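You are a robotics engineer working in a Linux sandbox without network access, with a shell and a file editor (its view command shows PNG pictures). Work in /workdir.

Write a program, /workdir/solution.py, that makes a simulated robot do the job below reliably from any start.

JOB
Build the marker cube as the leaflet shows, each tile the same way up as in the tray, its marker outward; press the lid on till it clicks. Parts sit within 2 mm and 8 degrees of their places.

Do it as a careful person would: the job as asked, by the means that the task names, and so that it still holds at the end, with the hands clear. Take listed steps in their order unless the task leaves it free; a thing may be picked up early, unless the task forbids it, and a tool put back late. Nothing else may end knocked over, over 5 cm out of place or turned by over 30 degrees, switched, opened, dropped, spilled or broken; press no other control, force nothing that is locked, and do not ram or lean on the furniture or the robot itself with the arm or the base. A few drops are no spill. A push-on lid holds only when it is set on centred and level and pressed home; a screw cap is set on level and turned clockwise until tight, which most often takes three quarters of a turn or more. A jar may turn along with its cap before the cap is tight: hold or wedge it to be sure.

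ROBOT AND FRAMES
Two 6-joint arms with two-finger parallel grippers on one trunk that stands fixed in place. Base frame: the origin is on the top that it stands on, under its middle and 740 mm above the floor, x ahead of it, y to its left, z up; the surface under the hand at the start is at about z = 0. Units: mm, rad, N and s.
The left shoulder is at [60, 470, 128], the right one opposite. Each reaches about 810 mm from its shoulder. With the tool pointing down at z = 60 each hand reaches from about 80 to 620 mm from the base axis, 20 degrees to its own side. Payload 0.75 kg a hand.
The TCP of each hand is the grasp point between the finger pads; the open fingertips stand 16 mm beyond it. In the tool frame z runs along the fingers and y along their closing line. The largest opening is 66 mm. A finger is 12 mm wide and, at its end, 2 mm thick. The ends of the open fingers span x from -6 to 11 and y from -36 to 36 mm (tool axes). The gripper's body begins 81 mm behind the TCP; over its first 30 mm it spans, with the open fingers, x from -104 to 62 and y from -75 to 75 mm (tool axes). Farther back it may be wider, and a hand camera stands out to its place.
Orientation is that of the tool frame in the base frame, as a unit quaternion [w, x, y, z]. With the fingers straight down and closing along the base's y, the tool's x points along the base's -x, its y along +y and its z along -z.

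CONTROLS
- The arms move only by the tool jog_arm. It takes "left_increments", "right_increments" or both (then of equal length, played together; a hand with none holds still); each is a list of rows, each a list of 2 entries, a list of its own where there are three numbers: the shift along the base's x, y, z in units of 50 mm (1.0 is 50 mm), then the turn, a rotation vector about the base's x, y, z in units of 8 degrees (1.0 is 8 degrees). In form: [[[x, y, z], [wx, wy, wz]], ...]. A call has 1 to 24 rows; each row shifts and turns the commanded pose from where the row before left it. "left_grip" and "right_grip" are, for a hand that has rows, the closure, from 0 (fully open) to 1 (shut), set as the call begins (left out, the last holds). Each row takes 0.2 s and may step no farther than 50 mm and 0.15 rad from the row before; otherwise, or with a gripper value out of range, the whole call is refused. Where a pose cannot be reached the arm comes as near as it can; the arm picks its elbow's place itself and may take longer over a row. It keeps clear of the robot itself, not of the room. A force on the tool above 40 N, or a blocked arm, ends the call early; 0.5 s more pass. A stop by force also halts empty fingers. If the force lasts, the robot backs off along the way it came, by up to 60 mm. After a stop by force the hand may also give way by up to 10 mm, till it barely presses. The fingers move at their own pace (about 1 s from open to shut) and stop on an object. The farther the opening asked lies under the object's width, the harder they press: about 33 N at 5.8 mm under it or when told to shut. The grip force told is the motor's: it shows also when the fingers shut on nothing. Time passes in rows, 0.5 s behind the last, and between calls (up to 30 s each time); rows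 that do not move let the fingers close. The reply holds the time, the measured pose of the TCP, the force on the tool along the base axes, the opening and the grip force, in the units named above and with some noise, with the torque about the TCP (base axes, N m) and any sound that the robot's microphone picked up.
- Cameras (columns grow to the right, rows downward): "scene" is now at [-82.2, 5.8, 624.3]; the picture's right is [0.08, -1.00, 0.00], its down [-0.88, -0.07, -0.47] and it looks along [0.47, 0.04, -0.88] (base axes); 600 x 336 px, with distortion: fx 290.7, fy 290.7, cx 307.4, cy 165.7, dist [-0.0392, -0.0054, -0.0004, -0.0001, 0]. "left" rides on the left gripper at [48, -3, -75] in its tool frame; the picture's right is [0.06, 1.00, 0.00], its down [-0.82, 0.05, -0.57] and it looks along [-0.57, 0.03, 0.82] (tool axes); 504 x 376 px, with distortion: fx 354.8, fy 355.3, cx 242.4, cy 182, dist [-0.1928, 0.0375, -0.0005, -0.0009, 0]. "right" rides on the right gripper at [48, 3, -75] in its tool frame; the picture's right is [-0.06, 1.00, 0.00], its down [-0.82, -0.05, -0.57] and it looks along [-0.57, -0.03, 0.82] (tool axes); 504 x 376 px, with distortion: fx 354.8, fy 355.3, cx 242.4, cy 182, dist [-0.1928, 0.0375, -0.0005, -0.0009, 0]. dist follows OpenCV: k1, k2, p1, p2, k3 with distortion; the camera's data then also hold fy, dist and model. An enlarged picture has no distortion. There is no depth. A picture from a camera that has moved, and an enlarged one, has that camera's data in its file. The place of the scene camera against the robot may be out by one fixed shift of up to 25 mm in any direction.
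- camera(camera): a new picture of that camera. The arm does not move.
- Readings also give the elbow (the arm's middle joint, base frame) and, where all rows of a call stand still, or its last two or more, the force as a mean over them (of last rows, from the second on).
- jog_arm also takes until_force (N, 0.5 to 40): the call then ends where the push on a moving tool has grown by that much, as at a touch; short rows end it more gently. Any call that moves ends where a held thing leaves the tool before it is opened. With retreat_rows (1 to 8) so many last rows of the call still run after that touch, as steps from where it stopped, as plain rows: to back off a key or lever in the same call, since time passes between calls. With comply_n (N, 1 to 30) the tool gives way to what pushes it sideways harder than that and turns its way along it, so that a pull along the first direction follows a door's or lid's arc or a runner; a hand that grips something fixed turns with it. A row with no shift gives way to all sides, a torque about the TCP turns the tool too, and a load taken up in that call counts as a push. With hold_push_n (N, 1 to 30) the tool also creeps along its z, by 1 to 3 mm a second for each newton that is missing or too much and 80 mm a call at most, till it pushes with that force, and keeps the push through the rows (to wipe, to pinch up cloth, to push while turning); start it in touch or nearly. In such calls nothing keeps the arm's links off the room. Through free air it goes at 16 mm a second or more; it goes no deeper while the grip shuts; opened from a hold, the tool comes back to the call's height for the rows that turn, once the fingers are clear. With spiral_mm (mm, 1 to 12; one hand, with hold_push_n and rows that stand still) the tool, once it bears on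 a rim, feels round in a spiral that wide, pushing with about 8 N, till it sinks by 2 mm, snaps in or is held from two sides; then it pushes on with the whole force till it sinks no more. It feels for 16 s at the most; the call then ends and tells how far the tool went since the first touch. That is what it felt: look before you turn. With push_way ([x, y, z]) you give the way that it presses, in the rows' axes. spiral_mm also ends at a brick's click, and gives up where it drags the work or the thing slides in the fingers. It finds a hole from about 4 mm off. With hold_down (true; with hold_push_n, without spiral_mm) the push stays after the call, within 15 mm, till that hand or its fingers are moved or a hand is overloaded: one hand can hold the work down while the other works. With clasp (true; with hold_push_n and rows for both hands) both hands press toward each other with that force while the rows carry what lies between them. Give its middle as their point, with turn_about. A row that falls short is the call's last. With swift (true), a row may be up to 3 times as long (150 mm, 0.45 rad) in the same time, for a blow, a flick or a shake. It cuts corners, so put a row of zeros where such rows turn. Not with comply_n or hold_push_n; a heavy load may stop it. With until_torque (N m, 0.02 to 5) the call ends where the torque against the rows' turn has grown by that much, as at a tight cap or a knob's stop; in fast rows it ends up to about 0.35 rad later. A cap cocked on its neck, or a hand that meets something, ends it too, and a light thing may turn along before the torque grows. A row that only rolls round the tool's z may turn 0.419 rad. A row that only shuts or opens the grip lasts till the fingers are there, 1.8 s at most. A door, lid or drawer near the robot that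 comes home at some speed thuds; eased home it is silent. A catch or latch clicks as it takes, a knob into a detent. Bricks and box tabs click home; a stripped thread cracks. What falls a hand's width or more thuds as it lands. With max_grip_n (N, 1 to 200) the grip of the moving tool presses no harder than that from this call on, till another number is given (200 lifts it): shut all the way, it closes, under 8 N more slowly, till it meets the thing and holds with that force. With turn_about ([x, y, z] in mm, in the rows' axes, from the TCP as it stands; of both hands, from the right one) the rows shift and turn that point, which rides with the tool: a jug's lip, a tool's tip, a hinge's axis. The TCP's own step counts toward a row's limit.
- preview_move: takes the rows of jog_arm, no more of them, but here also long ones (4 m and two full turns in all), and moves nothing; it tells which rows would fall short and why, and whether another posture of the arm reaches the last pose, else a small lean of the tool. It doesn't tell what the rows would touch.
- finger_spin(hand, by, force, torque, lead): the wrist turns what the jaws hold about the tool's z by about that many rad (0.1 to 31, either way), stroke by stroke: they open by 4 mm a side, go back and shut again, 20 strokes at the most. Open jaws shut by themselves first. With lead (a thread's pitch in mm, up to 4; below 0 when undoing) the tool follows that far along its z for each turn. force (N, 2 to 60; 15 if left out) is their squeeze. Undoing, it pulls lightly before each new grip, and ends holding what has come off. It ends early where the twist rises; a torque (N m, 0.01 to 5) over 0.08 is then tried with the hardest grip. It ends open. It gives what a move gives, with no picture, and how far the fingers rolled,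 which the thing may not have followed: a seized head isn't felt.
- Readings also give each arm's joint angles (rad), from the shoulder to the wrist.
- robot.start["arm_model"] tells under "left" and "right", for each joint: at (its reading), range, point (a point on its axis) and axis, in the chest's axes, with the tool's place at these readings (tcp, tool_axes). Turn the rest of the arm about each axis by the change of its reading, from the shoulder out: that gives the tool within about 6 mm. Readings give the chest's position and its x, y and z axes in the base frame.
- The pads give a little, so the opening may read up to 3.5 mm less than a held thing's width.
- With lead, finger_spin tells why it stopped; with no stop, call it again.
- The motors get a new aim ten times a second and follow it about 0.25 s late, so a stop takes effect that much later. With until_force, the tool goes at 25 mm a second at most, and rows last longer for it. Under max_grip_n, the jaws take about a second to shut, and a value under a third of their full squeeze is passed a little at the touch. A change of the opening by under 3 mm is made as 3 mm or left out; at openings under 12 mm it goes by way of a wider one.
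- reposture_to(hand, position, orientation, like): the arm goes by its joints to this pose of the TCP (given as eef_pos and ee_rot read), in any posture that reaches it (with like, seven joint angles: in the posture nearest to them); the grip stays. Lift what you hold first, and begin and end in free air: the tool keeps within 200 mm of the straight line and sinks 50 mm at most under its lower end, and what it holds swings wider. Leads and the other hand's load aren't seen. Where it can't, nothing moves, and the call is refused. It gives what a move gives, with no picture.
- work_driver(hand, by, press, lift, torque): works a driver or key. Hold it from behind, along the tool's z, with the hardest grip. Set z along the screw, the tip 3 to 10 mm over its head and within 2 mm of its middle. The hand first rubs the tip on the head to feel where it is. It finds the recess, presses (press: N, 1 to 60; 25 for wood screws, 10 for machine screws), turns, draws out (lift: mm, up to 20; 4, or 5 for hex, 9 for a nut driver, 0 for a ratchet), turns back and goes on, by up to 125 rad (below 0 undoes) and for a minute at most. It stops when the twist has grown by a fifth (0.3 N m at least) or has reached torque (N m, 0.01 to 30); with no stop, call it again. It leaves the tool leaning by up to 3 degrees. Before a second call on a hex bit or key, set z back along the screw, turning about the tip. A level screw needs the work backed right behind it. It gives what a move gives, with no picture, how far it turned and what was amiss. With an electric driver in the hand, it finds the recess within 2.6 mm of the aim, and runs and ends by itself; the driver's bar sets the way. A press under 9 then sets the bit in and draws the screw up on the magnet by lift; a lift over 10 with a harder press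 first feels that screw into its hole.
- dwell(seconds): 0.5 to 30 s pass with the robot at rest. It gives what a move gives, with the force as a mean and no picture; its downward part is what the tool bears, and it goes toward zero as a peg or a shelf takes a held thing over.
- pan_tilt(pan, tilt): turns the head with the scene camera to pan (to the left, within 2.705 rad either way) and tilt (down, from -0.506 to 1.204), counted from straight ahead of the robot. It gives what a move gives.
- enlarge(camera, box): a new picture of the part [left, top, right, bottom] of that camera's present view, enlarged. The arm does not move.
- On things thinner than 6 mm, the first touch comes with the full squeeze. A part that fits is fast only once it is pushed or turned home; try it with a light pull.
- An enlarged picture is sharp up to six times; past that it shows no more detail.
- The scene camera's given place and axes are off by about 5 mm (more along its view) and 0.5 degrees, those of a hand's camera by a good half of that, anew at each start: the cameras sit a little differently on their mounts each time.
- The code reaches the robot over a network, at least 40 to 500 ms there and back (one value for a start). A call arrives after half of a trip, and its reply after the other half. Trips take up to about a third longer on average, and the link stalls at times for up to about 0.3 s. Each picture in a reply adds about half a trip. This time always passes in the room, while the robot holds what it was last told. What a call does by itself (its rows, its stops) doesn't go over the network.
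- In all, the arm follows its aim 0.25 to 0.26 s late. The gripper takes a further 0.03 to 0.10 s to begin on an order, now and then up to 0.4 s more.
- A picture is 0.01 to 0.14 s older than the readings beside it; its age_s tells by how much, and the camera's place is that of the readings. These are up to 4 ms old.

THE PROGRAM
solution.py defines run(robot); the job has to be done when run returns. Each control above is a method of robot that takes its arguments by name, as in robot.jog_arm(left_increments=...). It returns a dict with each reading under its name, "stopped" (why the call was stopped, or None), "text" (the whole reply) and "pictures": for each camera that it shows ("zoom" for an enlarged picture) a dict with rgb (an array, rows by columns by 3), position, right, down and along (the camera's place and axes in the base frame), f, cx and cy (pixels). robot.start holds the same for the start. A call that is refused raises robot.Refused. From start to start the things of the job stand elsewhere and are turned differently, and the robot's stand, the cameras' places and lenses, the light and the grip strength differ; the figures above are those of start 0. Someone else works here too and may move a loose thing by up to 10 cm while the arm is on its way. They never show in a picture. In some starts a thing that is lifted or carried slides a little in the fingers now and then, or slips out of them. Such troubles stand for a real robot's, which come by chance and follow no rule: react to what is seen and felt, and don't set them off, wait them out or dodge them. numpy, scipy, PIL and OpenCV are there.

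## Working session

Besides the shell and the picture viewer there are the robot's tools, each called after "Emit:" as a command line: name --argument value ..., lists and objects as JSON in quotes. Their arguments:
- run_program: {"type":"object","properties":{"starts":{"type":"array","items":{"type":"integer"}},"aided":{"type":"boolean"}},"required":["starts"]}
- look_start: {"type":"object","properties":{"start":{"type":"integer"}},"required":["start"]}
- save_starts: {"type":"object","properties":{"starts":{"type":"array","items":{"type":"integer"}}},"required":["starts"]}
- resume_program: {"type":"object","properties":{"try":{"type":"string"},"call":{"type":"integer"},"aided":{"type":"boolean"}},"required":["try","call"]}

Start 0 reads:
clock: 0.0
left_eef_pos: [325.1, 141.0, 221.0]
left_ee_rot: [-0.004, 0.0, 1.0, 0.005]
left_wrist_force: [-0.1, -0.7, 0.3]
left_moment: [0.02, 0.04, 0.0]
left_gripper_width: 65.9
left_gripper_force: 0.0
left_joint angles: [0.892, 0.227, 0.0, 1.299, 0.0, 1.63, 0.892]
left_elbow: [139.0, 371.9, 406.9]
right_eef_pos: [311.7, -168.7, 293.3]
right_ee_rot: [-0.003, -0.002, 1.0, -0.003]
right_wrist_force: [-0.3, -0.4, 0.1]
right_moment: [-0.01, 0.02, -0.03]
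right_gripper_width: 65.9
right_gripper_force: 0.1
right_joint angles: [0.874, 0.152, 0.0, 1.157, 0.0, 1.841, 0.871]
right_elbow: [126.9, -389.9, 416.0]
chest position: [-0.0, 0.2, 128.0]
chest axes: [[1.0, 0.0004, 0.0], [-0.0004, 1.0, 0.0], [0.0, 0.0, 1.0]]
head pan, tilt: [0.075, 1.079]
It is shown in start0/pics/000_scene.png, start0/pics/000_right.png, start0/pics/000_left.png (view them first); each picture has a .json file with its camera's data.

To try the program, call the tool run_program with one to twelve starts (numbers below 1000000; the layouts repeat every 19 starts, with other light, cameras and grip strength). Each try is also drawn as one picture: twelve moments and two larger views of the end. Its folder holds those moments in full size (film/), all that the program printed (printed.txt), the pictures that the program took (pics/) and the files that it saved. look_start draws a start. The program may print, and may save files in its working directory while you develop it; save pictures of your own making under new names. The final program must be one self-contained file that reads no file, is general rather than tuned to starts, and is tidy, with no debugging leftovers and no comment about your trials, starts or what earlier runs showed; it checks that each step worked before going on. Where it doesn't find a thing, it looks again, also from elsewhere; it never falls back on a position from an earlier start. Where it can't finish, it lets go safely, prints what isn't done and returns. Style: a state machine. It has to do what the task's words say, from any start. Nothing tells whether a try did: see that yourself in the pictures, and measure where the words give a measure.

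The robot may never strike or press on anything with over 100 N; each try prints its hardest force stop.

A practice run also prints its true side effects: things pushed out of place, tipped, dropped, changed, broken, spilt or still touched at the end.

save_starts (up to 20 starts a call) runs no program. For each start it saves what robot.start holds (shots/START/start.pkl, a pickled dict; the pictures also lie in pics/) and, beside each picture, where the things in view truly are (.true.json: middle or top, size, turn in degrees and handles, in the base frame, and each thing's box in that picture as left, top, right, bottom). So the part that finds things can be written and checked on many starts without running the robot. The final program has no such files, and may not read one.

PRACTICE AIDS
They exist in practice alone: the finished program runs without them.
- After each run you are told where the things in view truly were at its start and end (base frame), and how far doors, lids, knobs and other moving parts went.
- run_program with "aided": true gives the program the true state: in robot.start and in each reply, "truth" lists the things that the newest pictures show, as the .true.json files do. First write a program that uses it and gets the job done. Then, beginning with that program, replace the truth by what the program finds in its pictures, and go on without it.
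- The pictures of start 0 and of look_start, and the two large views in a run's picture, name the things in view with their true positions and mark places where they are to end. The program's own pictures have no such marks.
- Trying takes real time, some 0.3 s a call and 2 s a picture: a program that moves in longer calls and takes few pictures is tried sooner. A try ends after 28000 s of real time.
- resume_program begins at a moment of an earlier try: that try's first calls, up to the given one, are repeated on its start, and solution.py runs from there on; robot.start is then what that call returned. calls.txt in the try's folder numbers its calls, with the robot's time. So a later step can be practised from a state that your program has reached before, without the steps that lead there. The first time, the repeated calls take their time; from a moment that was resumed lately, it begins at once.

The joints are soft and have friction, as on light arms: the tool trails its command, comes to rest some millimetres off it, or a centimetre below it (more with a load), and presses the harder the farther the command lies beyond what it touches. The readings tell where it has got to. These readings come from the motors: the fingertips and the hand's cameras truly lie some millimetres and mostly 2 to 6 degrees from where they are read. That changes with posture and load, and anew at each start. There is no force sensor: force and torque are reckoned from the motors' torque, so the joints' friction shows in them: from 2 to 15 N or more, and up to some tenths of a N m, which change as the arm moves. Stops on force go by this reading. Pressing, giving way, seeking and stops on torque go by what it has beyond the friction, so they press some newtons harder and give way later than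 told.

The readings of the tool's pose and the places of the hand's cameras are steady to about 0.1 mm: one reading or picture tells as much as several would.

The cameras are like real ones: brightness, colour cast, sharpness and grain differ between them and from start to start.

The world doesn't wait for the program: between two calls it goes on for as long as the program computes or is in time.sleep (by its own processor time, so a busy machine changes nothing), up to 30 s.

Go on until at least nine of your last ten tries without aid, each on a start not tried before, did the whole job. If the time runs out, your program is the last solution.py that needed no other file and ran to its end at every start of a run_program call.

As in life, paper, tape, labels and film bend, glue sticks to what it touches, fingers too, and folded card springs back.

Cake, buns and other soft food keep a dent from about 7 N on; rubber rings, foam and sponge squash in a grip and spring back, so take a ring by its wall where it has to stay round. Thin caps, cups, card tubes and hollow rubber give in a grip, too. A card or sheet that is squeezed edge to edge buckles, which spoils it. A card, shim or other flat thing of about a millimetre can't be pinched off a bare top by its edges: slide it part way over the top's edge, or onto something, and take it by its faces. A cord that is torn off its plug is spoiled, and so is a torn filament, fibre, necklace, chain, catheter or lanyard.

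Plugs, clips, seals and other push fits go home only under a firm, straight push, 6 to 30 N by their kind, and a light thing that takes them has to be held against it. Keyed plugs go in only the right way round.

```bash
cd /workdir; ls -laR . | head -50; cat start0/pics/*.json | head -200
```

```text
.:
total 16
drwxr-xr-x  4 agent agent 4096 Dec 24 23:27 .
drwxr-xr-x 22 root  root  4096 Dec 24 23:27 ..
drwxr-xr-x  2 agent agent 4096 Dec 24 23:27 pics
drwxr-xr-x  3 agent agent 4096 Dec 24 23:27 start0

./pics:
total 8
drwxr-xr-x 2 agent agent 4096 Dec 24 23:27 .
drwxr-xr-x 4 agent agent 4096 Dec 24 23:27 ..

./start0:
total 12
drwxr-xr-x 3 agent agent 4096 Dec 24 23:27 .
drwxr-xr-x 4 agent agent 4096 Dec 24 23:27 ..
drwxr-xr-x 2 agent agent 4096 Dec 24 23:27 pics

./start0/pics:
total 844
drwxr-xr-x 2 agent agent   4096 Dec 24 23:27 .
drwxr-xr-x 3 agent agent   4096 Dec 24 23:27 ..
-rw-r--r-- 1 agent agent    275 Jan  1  1970 000_left.json
-rw-r--r-- 1 agent agent 283521 Jan  1  1970 000_left.png
-rw-r--r-- 1 agent agent    278 Jan  1  1970 000_right.json
-rw-r--r-- 1 agent agent 278212 Jan  1  1970 000_right.png
-rw-r--r-- 1 agent agent    274 Jan  1  1970 000_scene.json
-rw-r--r-- 1 agent agent 278395 Jan  1  1970 000_scene.png
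{"position": [279.0, 136.4, 297.1], "right": [-0.0598, 0.9982, 0.0108], "down": [0.8204, 0.0431, 0.5701], "along": [0.5685, 0.0429, -0.8216], "f": 354.8, "cx": 242.4, "cy": 182.0, "fy": 355.3, "dist": [-0.1928, 0.0375, -0.0005, -0.0009, 0], "model": "radial", "age_s": 0.032}{"position": [264.7, -164.3, 368.4], "right": [0.0561, 0.9984, -0.0075], "down": [0.8195, -0.0417, 0.5714], "along": [0.5703, -0.0382, -0.8206], "f": 354.8, "cx": 242.4, "cy": 182.0, "fy": 355.3, "dist": [-0.1928, 0.0375, -0.0005, -0.0009, 0], "model": "radial", "age_s": 0.024}{"position": [-82.2, 5.8, 624.3], "right": [0.0755, -0.9971, 0.0], "down": [-0.8786, -0.0665, -0.4729], "along": [0.4715, 0.0357, -0.8811], "f": 290.7, "cx": 307.4, "cy": 165.7, "fy": 290.7, "dist": [-0.0392, -0.0054, -0.0004, -0.0001, 0], "model": "radial", "age_s": 0.037}
```

View /workdir/start0/pics/000_scene.png

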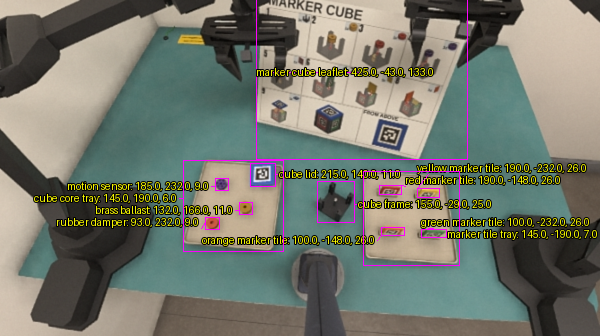

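View /workdir/start0/pics/000_right.png

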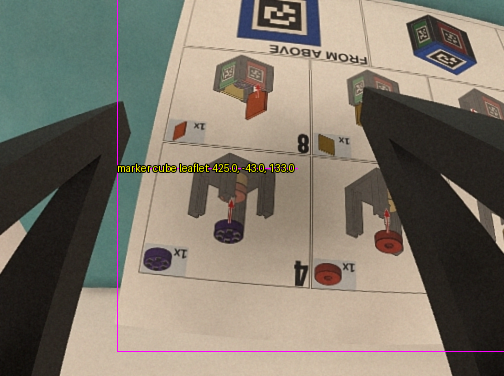

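View /workdir/start0/pics/000_left.png

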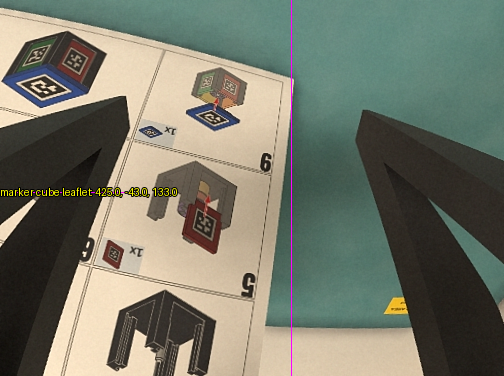

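Emit:
save_starts --starts '[0,1,2,3,4,5,6,7,8,9,10,11,12,13,14,15,16,17,18]'

```text
shots/0: start.pkl, pics/000_scene.true.json, pics/000_right.true.json, pics/000_left.true.json
shots/1: start.pkl, pics/000_scene.true.json, pics/000_right.true.json, pics/000_left.true.json
shots/2: start.pkl, pics/000_scene.true.json, pics/000_right.true.json, pics/000_left.true.json
shots/3: start.pkl, pics/000_scene.true.json, pics/000_right.true.json, pics/000_left.true.json
shots/4: start.pkl, pics/000_scene.true.json, pics/000_right.true.json, pics/000_left.true.json
shots/5: start.pkl, pics/000_scene.true.json, pics/000_right.true.json, pics/000_left.true.json
shots/6: start.pkl, pics/000_scene.true.json, pics/000_right.true.json, pics/000_left.true.json
shots/7: start.pkl, pics/000_scene.true.json, pics/000_right.true.json, pics/000_left.true.json
shots/8: start.pkl, pics/000_scene.true.json, pics/000_right.true.json, pics/000_left.true.json
shots/9: start.pkl, pics/000_scene.true.json, pics/000_right.true.json, pics/000_left.true.json
shots/10: start.pkl, pics/000_scene.true.json, pics/000_right.true.json, pics/000_left.true.json
shots/11: start.pkl, pics/000_scene.true.json, pics/000_right.true.json, pics/000_left.true.json
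shots/12: start.pkl, pics/000_scene.true.json, pics/000_right.true.json, pics/000_left.true.json
shots/13: start.pkl, pics/000_scene.true.json, pics/000_right.true.json, pics/000_left.true.json
shots/14: start.pkl, pics/000_scene.true.json, pics/000_right.true.json, pics/000_left.true.json
shots/15: start.pkl, pics/000_scene.true.json, pics/000_right.true.json, pics/000_left.true.json
shots/16: start.pkl, pics/000_scene.true.json, pics/000_right.true.json, pics/000_left.true.json
shots/17: start.pkl, pics/000_scene.true.json, pics/000_right.true.json, pics/000_left.true.json
shots/18: start.pkl, pics/000_scene.true.json, pics/000_right.true.json, pics/000_left.true.json
```

Emit:
look_start --start 1

```text
clock: 0.0
left_eef_pos: [330.0, 130.2, 221.4]
left_ee_rot: [-0.003, 0.0, 1.0, 0.004]
left_wrist_force: [0.6, -0.2, -0.6]
left_moment: [0.0, -0.03, 0.0]
left_gripper_width: 66.0
left_gripper_force: 0.1
left_joint angles: [0.901, 0.269, 0.0, 1.237, 0.0, 1.648, 0.899]
left_elbow: [145.0, 362.9, 402.0]
right_eef_pos: [325.0, -140.6, 221.4]
right_ee_rot: [-0.003, -0.001, 1.0, -0.004]
right_wrist_force: [-0.4, -0.2, -0.7]
right_moment: [-0.02, 0.01, 0.01]
right_gripper_width: 66.0
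right_gripper_force: 0.0
right_joint angles: [0.894, 0.227, 0.0, 1.299, 0.0, 1.628, 0.89]
right_elbow: [138.9, -372.1, 407.1]
chest position: [-0.0, -0.1, 127.9]
chest axes: [[1.0, 0.0, 0.0], [0.0, 1.0, 0.0], [0.0, 0.0, 1.0]]
head pan, tilt: [0.351, 1.201]
pictures: runs/002_start1/pics/000_scene.png, runs/002_start1/pics/000_right.png, runs/002_start1/pics/000_left.png
```

```bash
cd /workdir; ls -R shots/0 runs; cat shots/0/pics/000_scene.true.json; echo; cat shots/0/pics/000_left.true.json; echo; python3 -c "
import pickle
d=pickle.load(open('shots/0/start.pkl','rb'))
for k,v in d.items():
    if k=='pictures':
        for c,p in v.items():
            print(c,{kk:(vv if kk!='rgb' else vv.shape) for kk,vv in p.items()})
    else: print(k,v)
"; nproc; free -g; python3 -V; python3 -c "import cv2,scipy,numpy;print(cv2.__version__,scipy.__version__,numpy.__version__, hasattr(cv2,'aruco'))"; pip list 2>/dev/null
```

```text
runs:
002_start1

runs/002_start1:
pics

runs/002_start1/pics:
000_left.json
000_left.png
000_right.json
000_right.png
000_scene.json
000_scene.png

shots/0:
pics
start.pkl

shots/0/pics:
000_left.json
000_left.png
000_left.true.json
000_right.json
000_right.png
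000_right.true.json
000_scene.json
000_scene.png
000_scene.true.json
{"time_s": 0.0, "things": [{"name": "cube frame", "centre": [155.0, -29.0, 25.0], "size": [56.0, 56.0, 50.0], "yaw": -120.0, "tilt": 0, "foot_top_z": [0.0, 50.0], "box": [317, 181, 354, 222]}, {"name": "brass ballast", "centre": [132.0, 166.0, 11.0], "size": [26.0, 26.0, 14.0], "yaw": -132.0, "tilt": 0, "foot_top_z": [4.0, 18.0], "box": [239, 202, 252, 214]}, {"name": "rubber damper", "centre": [93.0, 232.0, 9.0], "size": [26.0, 26.0, 9.0], "yaw": -90.0, "tilt": 0, "foot_top_z": [4.0, 13.0], "box": [205, 217, 219, 229]}, {"name": "motion sensor", "centre": [185.0, 232.0, 9.0], "size": [26.0, 26.0, 10.0], "yaw": -90.0, "tilt": 0, "foot_top_z": [4.0, 14.0], "box": [215, 178, 228, 190]}, {"name": "red marker tile", "centre": [190.0, -148.0, 26.0], "size": [39.0, 4.0, 44.0], "yaw": -90.0, "tilt": 0, "foot_top_z": [4.0, 48.0], "box": [379, 185, 401, 194]}, {"name": "green marker tile", "centre": [100.0, -232.0, 26.0], "size": [39.0, 4.0, 44.0], "yaw": -90.0, "tilt": 0, "foot_top_z": [4.0, 48.0], "box": [421, 229, 446, 237]}, {"name": "yellow marker tile", "centre": [190.0, -232.0, 26.0], "size": [39.0, 4.0, 44.0], "yaw": -90.0, "tilt": 0, "foot_top_z": [4.0, 48.0], "box": [417, 188, 439, 197]}, {"name": "orange marker tile", "centre": [100.0, -148.0, 26.0], "size": [39.0, 4.0, 44.0], "yaw": -90.0, "tilt": 0, "foot_top_z": [4.0, 48.0], "box": [381, 227, 404, 235]}, {"name": "cube lid", "centre": [215.0, 140.0, 11.0], "size": [56.0, 56.0, 13.0], "yaw": -172.0, "tilt": 1, "foot_top_z": [4.0, 18.0], "box": [250, 163, 275, 186]}, {"name": "marker cube leaflet", "centre": [425.0, -43.0, 133.0], "size": [420.0, 193.0, 265.0], "yaw": -102.0, "tilt": 0, "foot_top_z": [0.0, 265.0], "box": [256, -9, 467, 159]}, {"name":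 "cube core tray", "centre": [145.0, 190.0, 6.0], "size": [190.0, 200.0, 12.0], "yaw": -90.0, "tilt": 0, "foot_top_z": [0.0, 12.0], "box": [183, 160, 283, 251]}, {"name": "marker tile tray", "centre": [145.0, -190.0, 7.0], "size": [190.0, 200.0, 14.0], "yaw": -90.0, "tilt": 0, "foot_top_z": [0.0, 14.0], "box": [363, 171, 459, 265]}]}
{"time_s": 0.0, "things": [{"name": "cube frame", "centre": [155.0, -29.0, 25.0], "size": [56.0, 56.0, 50.0], "yaw": -120.0, "tilt": 0, "foot_top_z": [0.0, 50.0]}, {"name": "brass ballast", "centre": [132.0, 166.0, 11.0], "size": [26.0, 26.0, 14.0], "yaw": -132.0, "tilt": 0, "foot_top_z": [4.0, 18.0]}, {"name": "rubber damper", "centre": [93.0, 232.0, 9.0], "size": [26.0, 26.0, 9.0], "yaw": -90.0, "tilt": 0, "foot_top_z": [4.0, 13.0]}, {"name": "motion sensor", "centre": [185.0, 232.0, 9.0], "size": [26.0, 26.0, 10.0], "yaw": -90.0, "tilt": 0, "foot_top_z": [4.0, 14.0]}, {"name": "red marker tile", "centre": [190.0, -148.0, 26.0], "size": [39.0, 4.0, 44.0], "yaw": -90.0, "tilt": 0, "foot_top_z": [4.0, 48.0]}, {"name": "green marker tile", "centre": [100.0, -232.0, 26.0], "size": [39.0, 4.0, 44.0], "yaw": -90.0, "tilt": 0, "foot_top_z": [4.0, 48.0]}, {"name": "yellow marker tile", "centre": [190.0, -232.0, 26.0], "size": [39.0, 4.0, 44.0], "yaw": -90.0, "tilt": 0, "foot_top_z": [4.0, 48.0]}, {"name": "orange marker tile", "centre": [100.0, -148.0, 26.0], "size": [39.0, 4.0, 44.0], "yaw": -90.0, "tilt": 0, "foot_top_z": [4.0, 48.0]}, {"name": "cube lid", "centre": [215.0, 140.0, 11.0], "size": [56.0, 56.0, 13.0], "yaw": -172.0, "tilt": 1, "foot_top_z": [4.0, 18.0]}, {"name": "marker cube leaflet", "centre": [425.0, -43.0, 133.0], "size": [420.0, 193.0, 265.0], "yaw": -102.0, "tilt": 0, "foot_top_z": [0.0, 265.0], "box": [-27, -20, 291, 405]},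 {"name": "cube core tray", "centre": [145.0, 190.0, 6.0], "size": [190.0, 200.0, 12.0], "yaw": -90.0, "tilt": 0, "foot_top_z": [0.0, 12.0]}, {"name": "marker tile tray", "centre": [145.0, -190.0, 7.0], "size": [190.0, 200.0, 14.0], "yaw": -90.0, "tilt": 0, "foot_top_z": [0.0, 14.0]}]}
stopped None
text clock: 0.0
left_eef_pos: [325.1, 141.0, 221.0]
left_ee_rot: [-0.004, 0.0, 1.0, 0.005]
left_wrist_force: [-0.1, -0.7, 0.3]
left_moment: [0.02, 0.04, 0.0]
left_gripper_width: 65.9
left_gripper_force: 0.0
left_joint angles: [0.892, 0.227, 0.0, 1.299, 0.0, 1.63, 0.892]
left_elbow: [139.0, 371.9, 406.9]
right_eef_pos: [311.7, -168.7, 293.3]
right_ee_rot: [-0.003, -0.002, 1.0, -0.003]
right_wrist_force: [-0.3, -0.4, 0.1]
right_moment: [-0.01, 0.02, -0.03]
right_gripper_width: 65.9
right_gripper_force: 0.1
right_joint angles: [0.874, 0.152, 0.0, 1.157, 0.0, 1.841, 0.871]
right_elbow: [126.9, -389.9, 416.0]
chest position: [-0.0, 0.2, 128.0]
chest axes: [[1.0, 0.0004, 0.0], [-0.0004, 1.0, 0.0], [0.0, 0.0, 1.0]]
head pan, tilt: [0.075, 1.079]
clock 0.0
left_eef_pos [325.1, 141.0, 221.0]
left_ee_rot [-0.004, 0.0, 1.0, 0.005]
left_wrist_force [-0.1, -0.7, 0.3]
left_moment [0.02, 0.04, 0.0]
left_gripper_width 65.9
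left_gripper_force 0.0
left_joint angles [0.892, 0.227, 0.0, 1.299, 0.0, 1.63, 0.892]
left_elbow [139.0, 371.9, 406.9]
right_eef_pos [311.7, -168.7, 293.3]
right_ee_rot [-0.003, -0.002, 1.0, -0.003]
right_wrist_force [-0.3, -0.4, 0.1]
right_moment [-0.01, 0.02, -0.03]
right_gripper_width 65.9
right_gripper_force 0.1
right_joint angles [0.874, 0.152, 0.0, 1.157, 0.0, 1.841, 0.871]
right_elbow [126.9, -389.9, 416.0]
chest position [-0.0, 0.2, 128.0]
chest axes [[1.0, 0.0004, 0.0], [-0.0004, 1.0, 0.0], [0.0, 0.0, 1.0]]
head pan, tilt [0.075, 1.079]
scene {'position': array([-82.2,   5.8, 624.3]), 'right': array([ 0.0755, -0.9971,  0.    ]), 'down': array([-0.8786, -0.0665, -0.4729]), 'along': array([ 0.4715,  0.0357, -0.8811]), 'f': 290.7, 'cx': 307.4, 'cy': 165.7, 'fy': 290.7, 'dist': array([-0.0392, -0.0054, -0.0004, -0.0001,  0.    ]), 'model': 'radial', 'age_s': 0.037, 'rgb': (336, 600, 3)}
right {'position': array([ 264.7, -164.3,  368.4]), 'right': array([ 0.0561,  0.9984, -0.0075]), 'down': array([ 0.8195, -0.0417,  0.5714]), 'along': array([ 0.5703, -0.0382, -0.8206]), 'f': 354.8, 'cx': 242.4, 'cy': 182.0, 'fy': 355.3, 'dist': array([-0.1928,  0.0375, -0.0005, -0.0009,  0.    ]), 'model': 'radial', 'age_s': 0.024, 'rgb': (376, 504, 3)}
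left {'position': array([279. , 136.4, 297.1]), 'right': array([-0.0598,  0.9982,  0.0108]), 'down': array([0.8204, 0.0431, 0.5701]), 'along': array([ 0.5685,  0.0429, -0.8216]), 'f': 354.8, 'cx': 242.4, 'cy': 182.0, 'fy': 355.3, 'dist': array([-0.1928,  0.0375, -0.0005, -0.0009,  0.    ]), 'model': 'radial', 'age_s': 0.032, 'rgb': (376, 504, 3)}
arm_model {'left': {'at': [0.89274, 0.22707, 0.0, 1.29783, 0.00017, 1.62979, 0.89099], 'range': [[-3.05433, 3.05433], [-1.81514, 1.22173], [0.0, 0.0], [0.03491, 3.10669], [-3.05433, 3.05433], [-1.8326, 2.19911], [-3.05433, 3.05433]], 'point': [[60.0, 470.0, -48.0], [60.0, 470.0, 0.0], [60.0, 470.0, 0.0], [138.7, 372.2, 278.9], [264.1, 216.6, 288.1], [326.7, 138.8, 292.7], [325.9, 139.9, 188.0]], 'axis': [[0.0, 0.0, -1.0], [0.7788, 0.6273, 0.0], [0.0, 0.0, 0.0], [0.7788, 0.6273, 0.0], [-0.6266, 0.778, -0.0459], [0.7788, 0.6273, -0.0002], [0.0083, -0.01, 0.9999]], 'slides': [False, False, False, False, False, False, False], 'tcp': [325.2, 140.8, 93.0], 'tool_axes': [[-1.0, 0.0009, 0.0075], [0.0009, 0.9999, 0.01], [-0.0075, 0.01, -0.9999]]}, 'right': {'at': [0.87476, 0.15237, 0.0, 1.15785, -0.00017, 1.84115, 0.87092], 'range': [[-3.05433, 3.05433], [-1.81514, 1.22173], [0.0, 0.0], [0.03491, 3.10669], [-3.05433, 3.05433], [-1.8326, 2.19911], [-3.05433, 3.05433]], 'point': [[60.0, -470.0, -48.0], [60.0, -470.0, 0.0], [60.0, -470.0, 0.0], [126.9, -389.9, 287.5], [250.9, -241.6, 339.0], [312.8, -167.4, 364.8], [312.2, -168.2, 260.1]], 'axis': [[0.0, 0.0, 1.0], [-0.7674, 0.6412, 0.0], [0.0, 0.0, 0.0], [-0.7674, 0.6412, 0.0], [0.6196, 0.7415, 0.2576], [-0.7673, 0.6412, -0.0001], [-0.0062, -0.0075, -1.0]], 'slides': [False, False, False, False, False, False, False], 'tcp': [311.7, -168.9, 165.1], 'tool_axes': [[-1.0, -0.0029, 0.0054], [-0.003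, 1.0, -0.0075], [-0.0054, -0.0075, -1.0]]}}
2
               total        used        free      shared  buff/cache   available
Mem:               3           0           3           0           0           3
Swap:              0           0           0
Python 3.13.15
4.12.0 1.16.1 2.3.5 True
```

View /workdir/runs/002_start1/pics/000_scene.png

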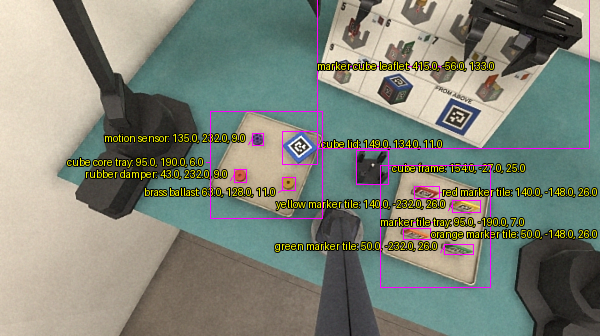

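```bash
cd /workdir; mkdir -p dev; python3 - <<'E'
import json,pickle,numpy as np
from PIL import Image
for s in range(19):
    t=json.load(open(f'shots/{s}/pics/000_scene.true.json'))
    d=pickle.load(open(f'shots/{s}/start.pkl','rb'))
    print('--',s,d['left_eef_pos'],d['right_eef_pos'],d['head pan, tilt'],d['scene']['position'],d['scene']['f'],d['left']['f'],d['scene']['rgb'].shape,d['left']['rgb'].shape, d['arm_model']['left']['point'][1],d['chest position'])
    for th in t['things']:
        print('   ',th['name'],th['centre'],th['size'],th['yaw'],th['tilt'], [k for k in th if k not in('name','centre','size','yaw','tilt','foot_top_z','box')])
ims=[pickle.load(open(f'shots/{s}/start.pkl','rb'))['scene']['rgb'] for s in range(19)]
for k in range(0,19,9):
    M=Image.new('RGB',(1800,336*3))
    for i,im in enumerate(ims[k:k+9]):
        M.paste(Image.fromarray(im),(600*(i%3),336*(i//3)))
    M.save(f'dev/m{k}.png')
E
```

```text
Traceback (most recent call last):
  File "<stdin>", line 6, in <module>
KeyError: 'scene'
```

```bash
cd /workdir; mkdir -p dev; python3 - <<'E'
import json,pickle,numpy as np
from PIL import Image
for s in range(19):
    t=json.load(open(f'shots/{s}/pics/000_scene.true.json'))
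    d=pickle.load(open(f'shots/{s}/start.pkl','rb'))
    P=d['pictures']
    print('--',s,d['left_eef_pos'],d['right_eef_pos'],d['head pan, tilt'],P['scene']['position'],P['scene']['f'],P['left']['f'],P['scene']['rgb'].shape,P['left']['rgb'].shape, d['arm_model']['left']['point'][1],d['chest position'])
    for th in t['things']:
        print('   ',th['name'],th['centre'],th['size'],th['yaw'],th['tilt'], [k for k in th if k not in('name','centre','size','yaw','tilt','foot_top_z','box')])
ims=[pickle.load(open(f'shots/{s}/start.pkl','rb'))['pictures']['scene']['rgb'] for s in range(19)]
for k in range(0,19,9):
    M=Image.new('RGB',(1800,336*3))
    for i,im in enumerate(ims[k:k+9]):
        M.paste(Image.fromarray(im),(600*(i%3),336*(i//3)))
    M.save(f'dev/m{k}.png')
E
```

```text
-- 0 [325.1, 141.0, 221.0] [311.7, -168.7, 293.3] [0.075, 1.079] [-82.2   5.8 624.3] 290.7 354.8 (336, 600, 3) (376, 504, 3) [60.0, 470.0, 0.0] [-0.0, 0.2, 128.0]
    cube frame [155.0, -29.0, 25.0] [56.0, 56.0, 50.0] -120.0 0 []
    brass ballast [132.0, 166.0, 11.0] [26.0, 26.0, 14.0] -132.0 0 []
    rubber damper [93.0, 232.0, 9.0] [26.0, 26.0, 9.0] -90.0 0 []
    motion sensor [185.0, 232.0, 9.0] [26.0, 26.0, 10.0] -90.0 0 []
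    red marker tile [190.0, -148.0, 26.0] [39.0, 4.0, 44.0] -90.0 0 []
    green marker tile [100.0, -232.0, 26.0] [39.0, 4.0, 44.0] -90.0 0 []
    yellow marker tile [190.0, -232.0, 26.0] [39.0, 4.0, 44.0] -90.0 0 []
    orange marker tile [100.0, -148.0, 26.0] [39.0, 4.0, 44.0] -90.0 0 []
    cube lid [215.0, 140.0, 11.0] [56.0, 56.0, 13.0] -172.0 1 []
    marker cube leaflet [425.0, -43.0, 133.0] [420.0, 193.0, 265.0] -102.0 0 []
    cube core tray [145.0, 190.0, 6.0] [190.0, 200.0, 12.0] -90.0 0 []
    marker tile tray [145.0, -190.0, 7.0] [190.0, 200.0, 14.0] -90.0 0 []
-- 1 [330.0, 130.2, 221.4] [325.0, -140.6, 221.4] [0.351, 1.201] [-97.8  22.8 615.6] 288.4 354.8 (336, 600, 3) (376, 504, 3) [60.0, 470.0, 0.0] [-0.0, -0.1, 127.9]
    cube frame [154.0, -27.0, 25.0] [56.0, 56.0, 50.0] -72.0 0 []
    brass ballast [63.0, 128.0, 11.0] [26.0, 26.0, 14.0] -56.0 0 []
    rubber damper [43.0, 232.0, 9.0] [26.0, 26.0, 9.0] -90.0 0 []
    motion sensor [135.0, 232.0, 9.0] [26.0, 26.0, 10.0] -90.0 0 []
    red marker tile [140.0, -148.0, 26.0] [39.0, 4.0, 44.0] -90.0 0 []
    green marker tile [50.0, -232.0, 26.0] [39.0, 4.0, 44.0] -90.0 0 []
    yellow marker tile [140.0, -232.0, 26.0] [39.0, 4.0, 44.0] -90.0 0 []
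    orange marker tile [50.0, -148.0, 26.0] [39.0, 4.0, 44.0] -90.0 0 []
    cube lid [149.0, 134.0, 11.0] [56.0, 56.0, 13.0] 60.0 1 []
    marker cube leaflet [415.0, -56.0, 133.0] [420.0, 193.0, 265.0] -96.0 0 []
    marker tile tray [95.0, -190.0, 7.0] [190.0, 200.0, 14.0] -90.0 0 []
    cube core tray [95.0, 190.0, 6.0] [190.0, 200.0, 12.0] -90.0 0 []
-- 2 [347.0, 71.7, 220.3] [395.1, -243.8, 220.8] [-0.166, 1.005] [-76.6 -14.  630.3] 256.5 354.8 (336, 600, 3) (376, 504, 3) [60.0, 470.0, 0.0] [0.2, 0.2, 127.9]
    cube frame [164.0, -20.0, 25.0] [56.0, 56.0, 50.0] -120.0 0 []
    brass ballast [134.0, 162.0, 11.0] [26.0, 26.0, 14.0] -152.0 0 []
    rubber damper [93.0, 232.0, 9.0] [26.0, 26.0, 9.0] -90.0 0 []
    motion sensor [185.0, 232.0, 9.0] [26.0, 26.0, 10.0] -90.0 0 []
    red marker tile [190.0, -148.0, 26.0] [39.0, 4.0, 44.0] -90.0 0 []
    green marker tile [100.0, -232.0, 26.0] [39.0, 4.0, 44.0] -90.0 0 []
    yellow marker tile [190.0, -232.0, 26.0] [39.0, 4.0, 44.0] -90.0 0 []
    orange marker tile [100.0, -148.0, 26.0] [39.0, 4.0, 44.0] -90.0 0 []
    cube lid [107.0, 73.0, 9.0] [56.0, 56.0, 13.0] -90.0 7 []
    marker cube leaflet [468.0, 23.0, 133.0] [420.0, 193.0, 265.0] -96.0 0 []
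    cube core tray [145.0, 190.0, 6.0] [190.0, 200.0, 12.0] -90.0 0 []
    marker tile tray [145.0, -190.0, 7.0] [190.0, 200.0, 14.0] -90.0 0 []
-- 3 [374.5, 186.8, 220.7] [319.8, -152.3, 221.5] [0.195, 1.154] [-90.4  13.7 618.8] 257.7 354.8 (336, 600, 3) (376, 504, 3) [60.0, 470.0, 0.0] [-0.0, 0.1, 128.0]
    cube frame [211.0, -24.0, 25.0] [56.0, 56.0, 50.0] -75.0 0 []
    brass ballast [121.0, 119.0, 11.0] [26.0, 26.0, 14.0] 102.0 0 []
    rubber damper [93.0, 232.0, 9.0] [26.0, 26.0, 9.0] -90.0 0 []
    motion sensor [185.0, 232.0, 9.0] [26.0, 26.0, 10.0] -90.0 0 []
    red marker tile [190.0, -148.0, 26.0] [39.0, 4.0, 44.0] -90.0 0 []
    green marker tile [100.0, -232.0, 26.0] [39.0, 4.0, 44.0] -90.0 0 []
    yellow marker tile [190.0, -232.0, 26.0] [39.0, 4.0, 44.0] -90.0 0 []
    orange marker tile [100.0, -148.0, 26.0] [39.0, 4.0, 44.0] -90.0 0 []
    cube lid [188.0, 165.0, 11.0] [56.0, 56.0, 13.0] -179.0 0 []
    marker cube leaflet [454.0, -63.0, 133.0] [420.0, 193.0, 265.0] -96.0 0 []
    marker tile tray [145.0, -190.0, 7.0] [190.0, 200.0, 14.0] -90.0 0 []
    cube core tray [145.0, 190.0, 6.0] [190.0, 200.0, 12.0] -90.0 0 []
-- 4 [338.7, 105.6, 220.1] [301.5, -185.9, 272.5] [-0.192, 1.251] [-100.1  -11.6  612.3] 267.9 354.8 (336, 600, 3) (376, 504, 3) [60.0, 470.0, 0.0] [0.2, -0.1, 127.9]
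    cube frame [95.0, -26.0, 25.0] [56.0, 56.0, 50.0] -91.0 0 []
    brass ballast [59.0, 111.0, 11.0] [26.0, 26.0, 14.0] -44.0 0 []
    rubber damper [43.0, 232.0, 9.0] [26.0, 26.0, 9.0] -90.0 0 []
    motion sensor [135.0, 232.0, 9.0] [26.0, 26.0, 10.0] -90.0 0 []
    red marker tile [130.0, -147.0, 26.0] [39.0, 4.0, 44.0] -88.0 0 []
    green marker tile [42.0, -234.0, 26.0] [39.0, 4.0, 44.0] -88.0 0 []
    yellow marker tile [132.0, -231.0, 26.0] [39.0, 4.0, 44.0] -88.0 0 []
    orange marker tile [40.0, -150.0, 26.0] [39.0, 4.0, 44.0] -88.0 0 []
    cube lid [122.0, 132.0, 11.0] [56.0, 56.0, 13.0] -7.0 0 []
    marker cube leaflet [360.0, -42.0, 133.0] [420.0, 193.0, 265.0] -99.0 0 []
    cube core tray [95.0, 190.0, 6.0] [190.0, 200.0, 12.0] -90.0 0 []
    marker tile tray [86.0, -190.0, 7.0] [190.0, 200.0, 14.0] -88.0 0 []
-- 5 [318.3, 271.9, 294.2] [352.0, -41.2, 219.4] [0.093, 1.197] [-93.9   6.1 615.7] 279.6 354.8 (336, 600, 3) (376, 504, 3) [60.0, 470.0, 0.0] [-0.1, 0.1, 128.0]
    cube frame [175.0, 78.0, 25.0] [56.0, 56.0, 50.0] -86.0 0 []
    brass ballast [98.0, 102.0, 7.0] [26.0, 26.0, 14.0] -155.0 0 []
    rubber damper [93.0, 282.0, 9.0] [26.0, 26.0, 9.0] -90.0 0 []
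    motion sensor [185.0, 282.0, 9.0] [26.0, 26.0, 10.0] -90.0 0 []
    red marker tile [190.0, -98.0, 26.0] [39.0, 4.0, 44.0] -90.0 0 []
    green marker tile [100.0, -182.0, 26.0] [39.0, 4.0, 44.0] -90.0 0 []
    yellow marker tile [190.0, -182.0, 26.0] [39.0, 4.0, 44.0] -90.0 0 []
    orange marker tile [100.0, -98.0, 26.0] [39.0, 4.0, 44.0] -90.0 0 []
    cube lid [207.0, 197.0, 11.0] [56.0, 56.0, 13.0] 45.0 1 []
    marker cube leaflet [420.0, 1.0, 133.0] [420.0, 193.0, 265.0] -92.0 0 []
    marker tile tray [145.0, -140.0, 7.0] [190.0, 200.0, 14.0] -90.0 0 []
    cube core tray [145.0, 240.0, 6.0] [190.0, 200.0, 12.0] -90.0 0 []
-- 6 [324.3, 142.1, 220.6] [369.5, -194.9, 221.1] [-0.012, 1.18] [-91.7  -0.8 616.9] 282.2 354.8 (336, 600, 3) (376, 504, 3) [60.0, 470.0, 0.0] [0.1, -0.2, 127.9]
    cube frame [182.0, -6.0, 25.0] [56.0, 56.0, 50.0] -86.0 0 []
    brass ballast [110.0, 25.0, 7.0] [26.0, 26.0, 14.0] 11.0 0 []
    rubber damper [93.0, 232.0, 9.0] [26.0, 26.0, 9.0] -90.0 0 []
    motion sensor [185.0, 232.0, 9.0] [26.0, 26.0, 10.0] -90.0 0 []
    red marker tile [188.0, -151.0, 26.0] [39.0, 4.0, 44.0] -87.0 0 []
    green marker tile [102.0, -239.0, 26.0] [39.0, 4.0, 44.0] -87.0 0 []
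    yellow marker tile [192.0, -235.0, 26.0] [39.0, 4.0, 44.0] -87.0 0 []
    orange marker tile [98.0, -155.0, 26.0] [39.0, 4.0, 44.0] -87.0 0 []
    cube lid [164.0, 152.0, 11.0] [56.0, 56.0, 13.0] -56.0 0 []
    marker cube leaflet [399.0, 50.0, 133.0] [420.0, 193.0, 265.0] -97.0 0 []
    cube core tray [145.0, 190.0, 6.0] [190.0, 200.0, 12.0] -90.0 0 []
    marker tile tray [145.0, -195.0, 7.0] [190.0, 200.0, 14.0] -87.0 0 []
-- 7 [336.4, 111.3, 220.3] [316.8, -158.5, 242.4] [-0.005, 1.026] [-7.730e+01 -4.000e-01  6.285e+02] 274.3 354.8 (336, 600, 3) (376, 504, 3) [60.0, 470.0, 0.0] [0.1, 0.1, 128.1]
    cube frame [170.0, -27.0, 25.0] [56.0, 56.0, 50.0] -113.0 0 []
    brass ballast [67.0, 157.0, 11.0] [26.0, 26.0, 14.0] 95.0 0 []
    rubber damper [93.0, 232.0, 9.0] [26.0, 26.0, 9.0] -90.0 0 []
    motion sensor [185.0, 232.0, 9.0] [26.0, 26.0, 10.0] -90.0 0 []
    red marker tile [195.0, -153.0, 26.0] [39.0, 4.0, 44.0] -88.0 0 []
    green marker tile [108.0, -240.0, 26.0] [39.0, 4.0, 44.0] -88.0 0 []
    yellow marker tile [198.0, -237.0, 26.0] [39.0, 4.0, 44.0] -88.0 0 []
    orange marker tile [105.0, -156.0, 26.0] [39.0, 4.0, 44.0] -88.0 0 []
    cube lid [185.0, 152.0, 11.0] [56.0, 56.0, 13.0] -90.0 0 []
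    marker cube leaflet [416.0, 40.0, 133.0] [420.0, 193.0, 265.0] -100.0 0 []
    marker tile tray [151.0, -197.0, 7.0] [190.0, 200.0, 14.0] -88.0 0 []
    cube core tray [145.0, 190.0, 6.0] [190.0, 200.0, 12.0] -90.0 0 []
-- 8 [318.5, 155.8, 276.8] [283.6, -61.3, 272.2] [0.159, 1.197] [-94.4  10.5 615.7] 295.3 354.8 (336, 600, 3) (376, 504, 3) [60.0, 470.0, 0.0] [-0.1, 0.0, 127.9]
    cube frame [200.0, 42.0, 25.0] [56.0, 56.0, 50.0] -76.0 0 []
    brass ballast [98.0, 50.0, 7.0] [26.0, 26.0, 14.0] -73.0 0 []
    rubber damper [93.0, 232.0, 9.0] [26.0, 26.0, 9.0] -90.0 0 []
    motion sensor [185.0, 232.0, 9.0] [26.0, 26.0, 10.0] -90.0 0 []
    red marker tile [190.0, -148.0, 26.0] [39.0, 4.0, 44.0] -90.0 0 []
    green marker tile [100.0, -232.0, 26.0] [39.0, 4.0, 44.0] -90.0 0 []
    yellow marker tile [190.0, -232.0, 26.0] [39.0, 4.0, 44.0] -90.0 0 []
    orange marker tile [100.0, -148.0, 26.0] [39.0, 4.0, 44.0] -90.0 0 []
    cube lid [95.0, 153.0, 11.0] [56.0, 56.0, 13.0] -18.0 0 []
    marker cube leaflet [443.0, 88.0, 133.0] [420.0, 193.0, 265.0] -90.0 0 []
    cube core tray [145.0, 190.0, 6.0] [190.0, 200.0, 12.0] -90.0 0 []
    marker tile tray [145.0, -190.0, 7.0] [190.0, 200.0, 14.0] -90.0 0 []
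-- 9 [357.8, 272.6, 221.5] [289.6, -14.6, 219.7] [0.234, 1.122] [-88.1  17.1 621. ] 249.5 354.8 (336, 600, 3) (376, 504, 3) [60.0, 470.0, 0.0] [0.0, 0.0, 127.9]
    cube frame [145.0, 28.0, 25.0] [56.0, 56.0, 50.0] -117.0 0 []
    brass ballast [133.0, 190.0, 11.0] [26.0, 26.0, 14.0] 99.0 0 []
    rubber damper [93.0, 282.0, 9.0] [26.0, 26.0, 9.0] -90.0 0 []
    motion sensor [185.0, 282.0, 9.0] [26.0, 26.0, 10.0] -90.0 0 []
    red marker tile [190.0, -98.0, 26.0] [39.0, 4.0, 44.0] -90.0 0 []
    green marker tile [100.0, -182.0, 26.0] [39.0, 4.0, 44.0] -90.0 0 []
    yellow marker tile [190.0, -182.0, 26.0] [39.0, 4.0, 44.0] -90.0 0 []
    orange marker tile [100.0, -98.0, 26.0] [39.0, 4.0, 44.0] -90.0 0 []
    cube lid [205.0, 194.0, 11.0] [56.0, 56.0, 13.0] -19.0 0 []
    marker cube leaflet [454.0, 64.0, 133.0] [420.0, 193.0, 265.0] -70.0 0 []
    marker tile tray [145.0, -140.0, 7.0] [190.0, 200.0, 14.0] -90.0 0 []
    cube core tray [145.0, 240.0, 6.0] [190.0, 200.0, 12.0] -90.0 0 []
-- 10 [322.6, 147.0, 221.7] [361.4, -210.6, 221.6] [0.26, 1.103] [-86.8  19.4 622.5] 246.3 354.8 (336, 600, 3) (376, 504, 3) [60.0, 470.0, 0.0] [0.1, 0.0, 127.9]
    cube frame [192.0, -30.0, 25.0] [56.0, 56.0, 50.0] -120.0 0 []
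    brass ballast [87.0, 52.0, 7.0] [26.0, 26.0, 14.0] 18.0 0 []
    rubber damper [98.0, 239.0, 9.0] [26.0, 26.0, 9.0] -92.0 0 []
    motion sensor [190.0, 235.0, 9.0] [26.0, 26.0, 10.0] -92.0 0 []
    red marker tile [208.0, -152.0, 26.0] [39.0, 4.0, 44.0] -89.0 0 []
    green marker tile [119.0, -237.0, 26.0] [39.0, 4.0, 44.0] -89.0 0 []
    yellow marker tile [209.0, -236.0, 26.0] [39.0, 4.0, 44.0] -89.0 0 []
    orange marker tile [118.0, -153.0, 26.0] [39.0, 4.0, 44.0] -89.0 0 []
    cube lid [156.0, 150.0, 11.0] [56.0, 56.0, 13.0] 140.0 0 []
    marker cube leaflet [427.0, 7.0, 133.0] [420.0, 193.0, 265.0] -92.0 0 []
    cube core tray [148.0, 195.0, 6.0] [190.0, 200.0, 12.0] -92.0 0 []
    marker tile tray [164.0, -194.0, 7.0] [190.0, 200.0, 14.0] -89.0 0 []
-- 11 [323.7, 143.7, 220.8] [319.4, -153.4, 221.1] [-0.4, 1.127] [-92.5 -28.6 620.6] 264.8 354.8 (336, 600, 3) (376, 504, 3) [60.0, 470.0, 0.0] [0.1, 0.0, 127.9]
    cube frame [211.0, 3.0, 25.0] [56.0, 56.0, 50.0] -75.0 0 []
    brass ballast [90.0, -22.0, 7.0] [26.0, 26.0, 14.0] 57.0 0 []
    rubber damper [95.0, 238.0, 9.0] [26.0, 26.0, 9.0] -92.0 0 []
    motion sensor [187.0, 234.0, 9.0] [26.0, 26.0, 10.0] -92.0 0 []
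    red marker tile [205.0, -141.0, 26.0] [39.0, 4.0, 44.0] -89.0 0 []
    green marker tile [116.0, -226.0, 26.0] [39.0, 4.0, 44.0] -89.0 0 []
    yellow marker tile [206.0, -225.0, 26.0] [39.0, 4.0, 44.0] -89.0 0 []
    orange marker tile [115.0, -142.0, 26.0] [39.0, 4.0, 44.0] -89.0 0 []
    cube lid [118.0, 135.0, 11.0] [56.0, 56.0, 13.0] 88.0 0 []
    marker cube leaflet [463.0, 28.0, 133.0] [420.0, 193.0, 265.0] -93.0 0 []
    marker tile tray [160.0, -184.0, 7.0] [190.0, 200.0, 14.0] -89.0 0 []
    cube core tray [145.0, 194.0, 6.0] [190.0, 200.0, 12.0] -92.0 0 []
-- 12 [324.3, 142.9, 220.9] [314.7, -162.5, 221.1] [0.194, 1.105] [-85.9  14.6 622.3] 290.8 354.8 (336, 600, 3) (376, 504, 3) [60.0, 470.0, 0.0] [-0.2, -0.2, 128.0]
    cube frame [185.0, -18.0, 25.0] [56.0, 56.0, 50.0] -95.0 0 []
    brass ballast [116.0, 26.0, 7.0] [26.0, 26.0, 14.0] -99.0 0 []
    rubber damper [96.0, 234.0, 9.0] [26.0, 26.0, 9.0] -92.0 0 []
    motion sensor [188.0, 231.0, 9.0] [26.0, 26.0, 10.0] -92.0 0 []
    red marker tile [190.0, -148.0, 26.0] [39.0, 4.0, 44.0] -90.0 0 []
    green marker tile [100.0, -232.0, 26.0] [39.0, 4.0, 44.0] -90.0 0 []
    yellow marker tile [190.0, -232.0, 26.0] [39.0, 4.0, 44.0] -90.0 0 []
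    orange marker tile [100.0, -148.0, 26.0] [39.0, 4.0, 44.0] -90.0 0 []
    cube lid [185.0, 151.0, 11.0] [56.0, 56.0, 13.0] -92.0 0 []
    marker cube leaflet [451.0, 59.0, 133.0] [420.0, 193.0, 265.0] -87.0 0 []
    marker tile tray [145.0, -190.0, 7.0] [190.0, 200.0, 14.0] -90.0 0 []
    cube core tray [147.0, 190.0, 6.0] [190.0, 200.0, 12.0] -92.0 0 []
-- 13 [321.3, 150.7, 265.9] [341.3, -94.0, 220.4] [0.333, 1.201] [-97.3  21.6 615.6] 300.3 354.8 (336, 600, 3) (376, 504, 3) [60.0, 470.0, 0.0] [0.2, -0.0, 128.1]
    cube frame [200.0, 39.0, 25.0] [56.0, 56.0, 50.0] -90.0 0 []
    brass ballast [87.0, 44.0, 7.0] [26.0, 26.0, 14.0] 4.0 0 []
    rubber damper [101.0, 232.0, 9.0] [26.0, 26.0, 9.0] -91.0 0 []
    motion sensor [192.0, 230.0, 9.0] [26.0, 26.0, 10.0] -91.0 0 []
    red marker tile [191.0, -141.0, 26.0] [39.0, 4.0, 44.0] -89.0 0 []
    green marker tile [103.0, -226.0, 26.0] [39.0, 4.0, 44.0] -89.0 0 []
    yellow marker tile [193.0, -225.0, 26.0] [39.0, 4.0, 44.0] -89.0 0 []
    orange marker tile [101.0, -142.0, 26.0] [39.0, 4.0, 44.0] -89.0 0 []
    cube lid [191.0, 150.0, 11.0] [56.0, 56.0, 13.0] -91.0 0 []
    marker cube leaflet [395.0, -31.0, 133.0] [420.0, 193.0, 265.0] -89.0 0 []
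    marker tile tray [147.0, -183.0, 7.0] [190.0, 200.0, 14.0] -89.0 0 []
    cube core tray [151.0, 189.0, 6.0] [190.0, 200.0, 12.0] -91.0 0 []
-- 14 [329.9, 129.6, 221.0] [331.9, -123.5, 252.5] [-0.026, 1.093] [-83.4  -2.1 623.2] 256.9 354.8 (336, 600, 3) (376, 504, 3) [60.0, 470.0, 0.0] [-0.2, -0.0, 128.0]
    cube frame [101.0, 8.0, 25.0] [56.0, 56.0, 50.0] -78.0 0 []
    brass ballast [64.0, 156.0, 11.0] [26.0, 26.0, 14.0] 67.0 0 []
    rubber damper [61.0, 226.0, 9.0] [26.0, 26.0, 9.0] -89.0 0 []
    motion sensor [153.0, 228.0, 9.0] [26.0, 26.0, 10.0] -89.0 0 []
    red marker tile [150.0, -150.0, 26.0] [39.0, 4.0, 44.0] -88.0 0 []
    green marker tile [63.0, -237.0, 26.0] [39.0, 4.0, 44.0] -88.0 0 []
    yellow marker tile [153.0, -234.0, 26.0] [39.0, 4.0, 44.0] -88.0 0 []
    orange marker tile [60.0, -153.0, 26.0] [39.0, 4.0, 44.0] -88.0 0 []
    cube lid [155.0, 148.0, 11.0] [56.0, 56.0, 13.0] -89.0 0 []
    marker cube leaflet [418.0, -47.0, 133.0] [420.0, 193.0, 265.0] -87.0 0 []
    cube core tray [114.0, 185.0, 6.0] [190.0, 200.0, 12.0] -89.0 0 []
    marker tile tray [106.0, -193.0, 7.0] [190.0, 200.0, 14.0] -88.0 0 []
-- 15 [271.9, 101.7, 282.3] [329.7, -129.4, 221.1] [-0.127, 1.131] [-87.4  -9.3 620.4] 306.2 354.8 (336, 600, 3) (376, 504, 3) [60.0, 470.0, 0.0] [-0.0, -0.2, 128.0]
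    cube frame [213.0, -20.0, 25.0] [56.0, 56.0, 50.0] -78.0 0 []
    brass ballast [65.0, 139.0, 11.0] [26.0, 26.0, 14.0] -64.0 0 []
    rubber damper [93.0, 232.0, 9.0] [26.0, 26.0, 9.0] -90.0 0 []
    motion sensor [185.0, 232.0, 9.0] [26.0, 26.0, 10.0] -90.0 0 []
    red marker tile [197.0, -145.0, 26.0] [39.0, 4.0, 44.0] -90.0 0 []
    green marker tile [108.0, -230.0, 26.0] [39.0, 4.0, 44.0] -90.0 0 []
    yellow marker tile [198.0, -229.0, 26.0] [39.0, 4.0, 44.0] -90.0 0 []
    orange marker tile [107.0, -146.0, 26.0] [39.0, 4.0, 44.0] -90.0 0 []
    cube lid [162.0, 142.0, 11.0] [56.0, 56.0, 13.0] 99.0 0 []
    marker cube leaflet [403.0, 5.0, 133.0] [420.0, 193.0, 265.0] -88.0 0 []
    marker tile tray [152.0, -187.0, 7.0] [190.0, 200.0, 14.0] -90.0 0 []
    cube core tray [145.0, 190.0, 6.0] [190.0, 200.0, 12.0] -90.0 0 []
-- 16 [317.7, 157.0, 221.8] [322.5, -147.8, 277.8] [0.003, 1.164] [-9.010e+01  3.000e-01  6.181e+02] 247.1 354.8 (336, 600, 3) (376, 504, 3) [60.0, 470.0, 0.0] [0.1, 0.1, 128.1]
    cube frame [204.0, -13.0, 25.0] [56.0, 56.0, 50.0] -72.0 0 []
    brass ballast [110.0, 22.0, 7.0] [26.0, 26.0, 14.0] 60.0 0 []
    rubber damper [93.0, 232.0, 9.0] [26.0, 26.0, 9.0] -90.0 0 []
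    motion sensor [185.0, 232.0, 9.0] [26.0, 26.0, 10.0] -90.0 0 []
    red marker tile [190.0, -148.0, 26.0] [39.0, 4.0, 44.0] -90.0 0 []
    green marker tile [100.0, -232.0, 26.0] [39.0, 4.0, 44.0] -90.0 0 []
    yellow marker tile [190.0, -232.0, 26.0] [39.0, 4.0, 44.0] -90.0 0 []
    orange marker tile [100.0, -148.0, 26.0] [39.0, 4.0, 44.0] -90.0 0 []
    cube lid [206.0, 160.0, 11.0] [56.0, 56.0, 13.0] -77.0 0 []
    marker cube leaflet [442.0, 5.0, 133.0] [420.0, 193.0, 265.0] -108.0 0 []
    cube core tray [145.0, 190.0, 6.0] [190.0, 200.0, 12.0] -90.0 0 []
    marker tile tray [145.0, -190.0, 7.0] [190.0, 200.0, 14.0] -90.0 0 []
-- 17 [329.8, 129.0, 220.5] [329.1, -131.1, 264.9] [-0.454, 1.201] [-100.5  -29.1  615.5] 248.2 354.8 (336, 600, 3) (376, 504, 3) [60.0, 470.0, 0.0] [-0.2, -0.1, 127.8]
    cube frame [171.0, 26.0, 25.0] [56.0, 56.0, 50.0] -75.0 0 []
    brass ballast [68.0, 168.0, 11.0] [26.0, 26.0, 14.0] 71.0 0 []
    rubber damper [93.0, 232.0, 9.0] [26.0, 26.0, 9.0] -90.0 0 []
    motion sensor [185.0, 232.0, 9.0] [26.0, 26.0, 10.0] -90.0 0 []
    red marker tile [190.0, -148.0, 26.0] [39.0, 4.0, 44.0] -90.0 0 []
    green marker tile [100.0, -232.0, 26.0] [39.0, 4.0, 44.0] -90.0 0 []
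    yellow marker tile [190.0, -232.0, 26.0] [39.0, 4.0, 44.0] -90.0 0 []
    orange marker tile [100.0, -148.0, 26.0] [39.0, 4.0, 44.0] -90.0 0 []
    cube lid [196.0, 134.0, 11.0] [56.0, 56.0, 13.0] -94.0 0 []
    marker cube leaflet [416.0, -3.0, 133.0] [420.0, 193.0, 265.0] -104.0 0 []
    cube core tray [145.0, 190.0, 6.0] [190.0, 200.0, 12.0] -90.0 0 []
    marker tile tray [145.0, -190.0, 7.0] [190.0, 200.0, 14.0] -90.0 0 []
-- 18 [365.6, 204.5, 221.1] [267.8, -111.7, 221.4] [0.244, 1.136] [-89.5  17.6 620.1] 277.4 354.8 (336, 600, 3) (376, 504, 3) [60.0, 470.0, 0.0] [0.1, 0.1, 127.8]
    cube frame [188.0, 13.0, 25.0] [56.0, 56.0, 50.0] -58.0 0 []
    brass ballast [100.0, 17.0, 7.0] [26.0, 26.0, 14.0] 26.0 0 []
    rubber damper [87.0, 238.0, 9.0] [26.0, 26.0, 9.0] -92.0 0 []
    motion sensor [179.0, 234.0, 9.0] [26.0, 26.0, 10.0] -92.0 0 []
    red marker tile [196.0, -150.0, 26.0] [39.0, 4.0, 44.0] -89.0 0 []
    green marker tile [107.0, -235.0, 26.0] [39.0, 4.0, 44.0] -89.0 0 []
    yellow marker tile [197.0, -234.0, 26.0] [39.0, 4.0, 44.0] -89.0 0 []
    orange marker tile [106.0, -151.0, 26.0] [39.0, 4.0, 44.0] -89.0 0 []
    cube lid [75.0, 144.0, 11.0] [56.0, 56.0, 13.0] 64.0 0 []
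    marker cube leaflet [453.0, -55.0, 133.0] [420.0, 193.0, 265.0] -79.0 0 []
    marker tile tray [152.0, -193.0, 7.0] [190.0, 200.0, 14.0] -89.0 0 []
    cube core tray [138.0, 194.0, 6.0] [190.0, 200.0, 12.0] -92.0 0 []
```

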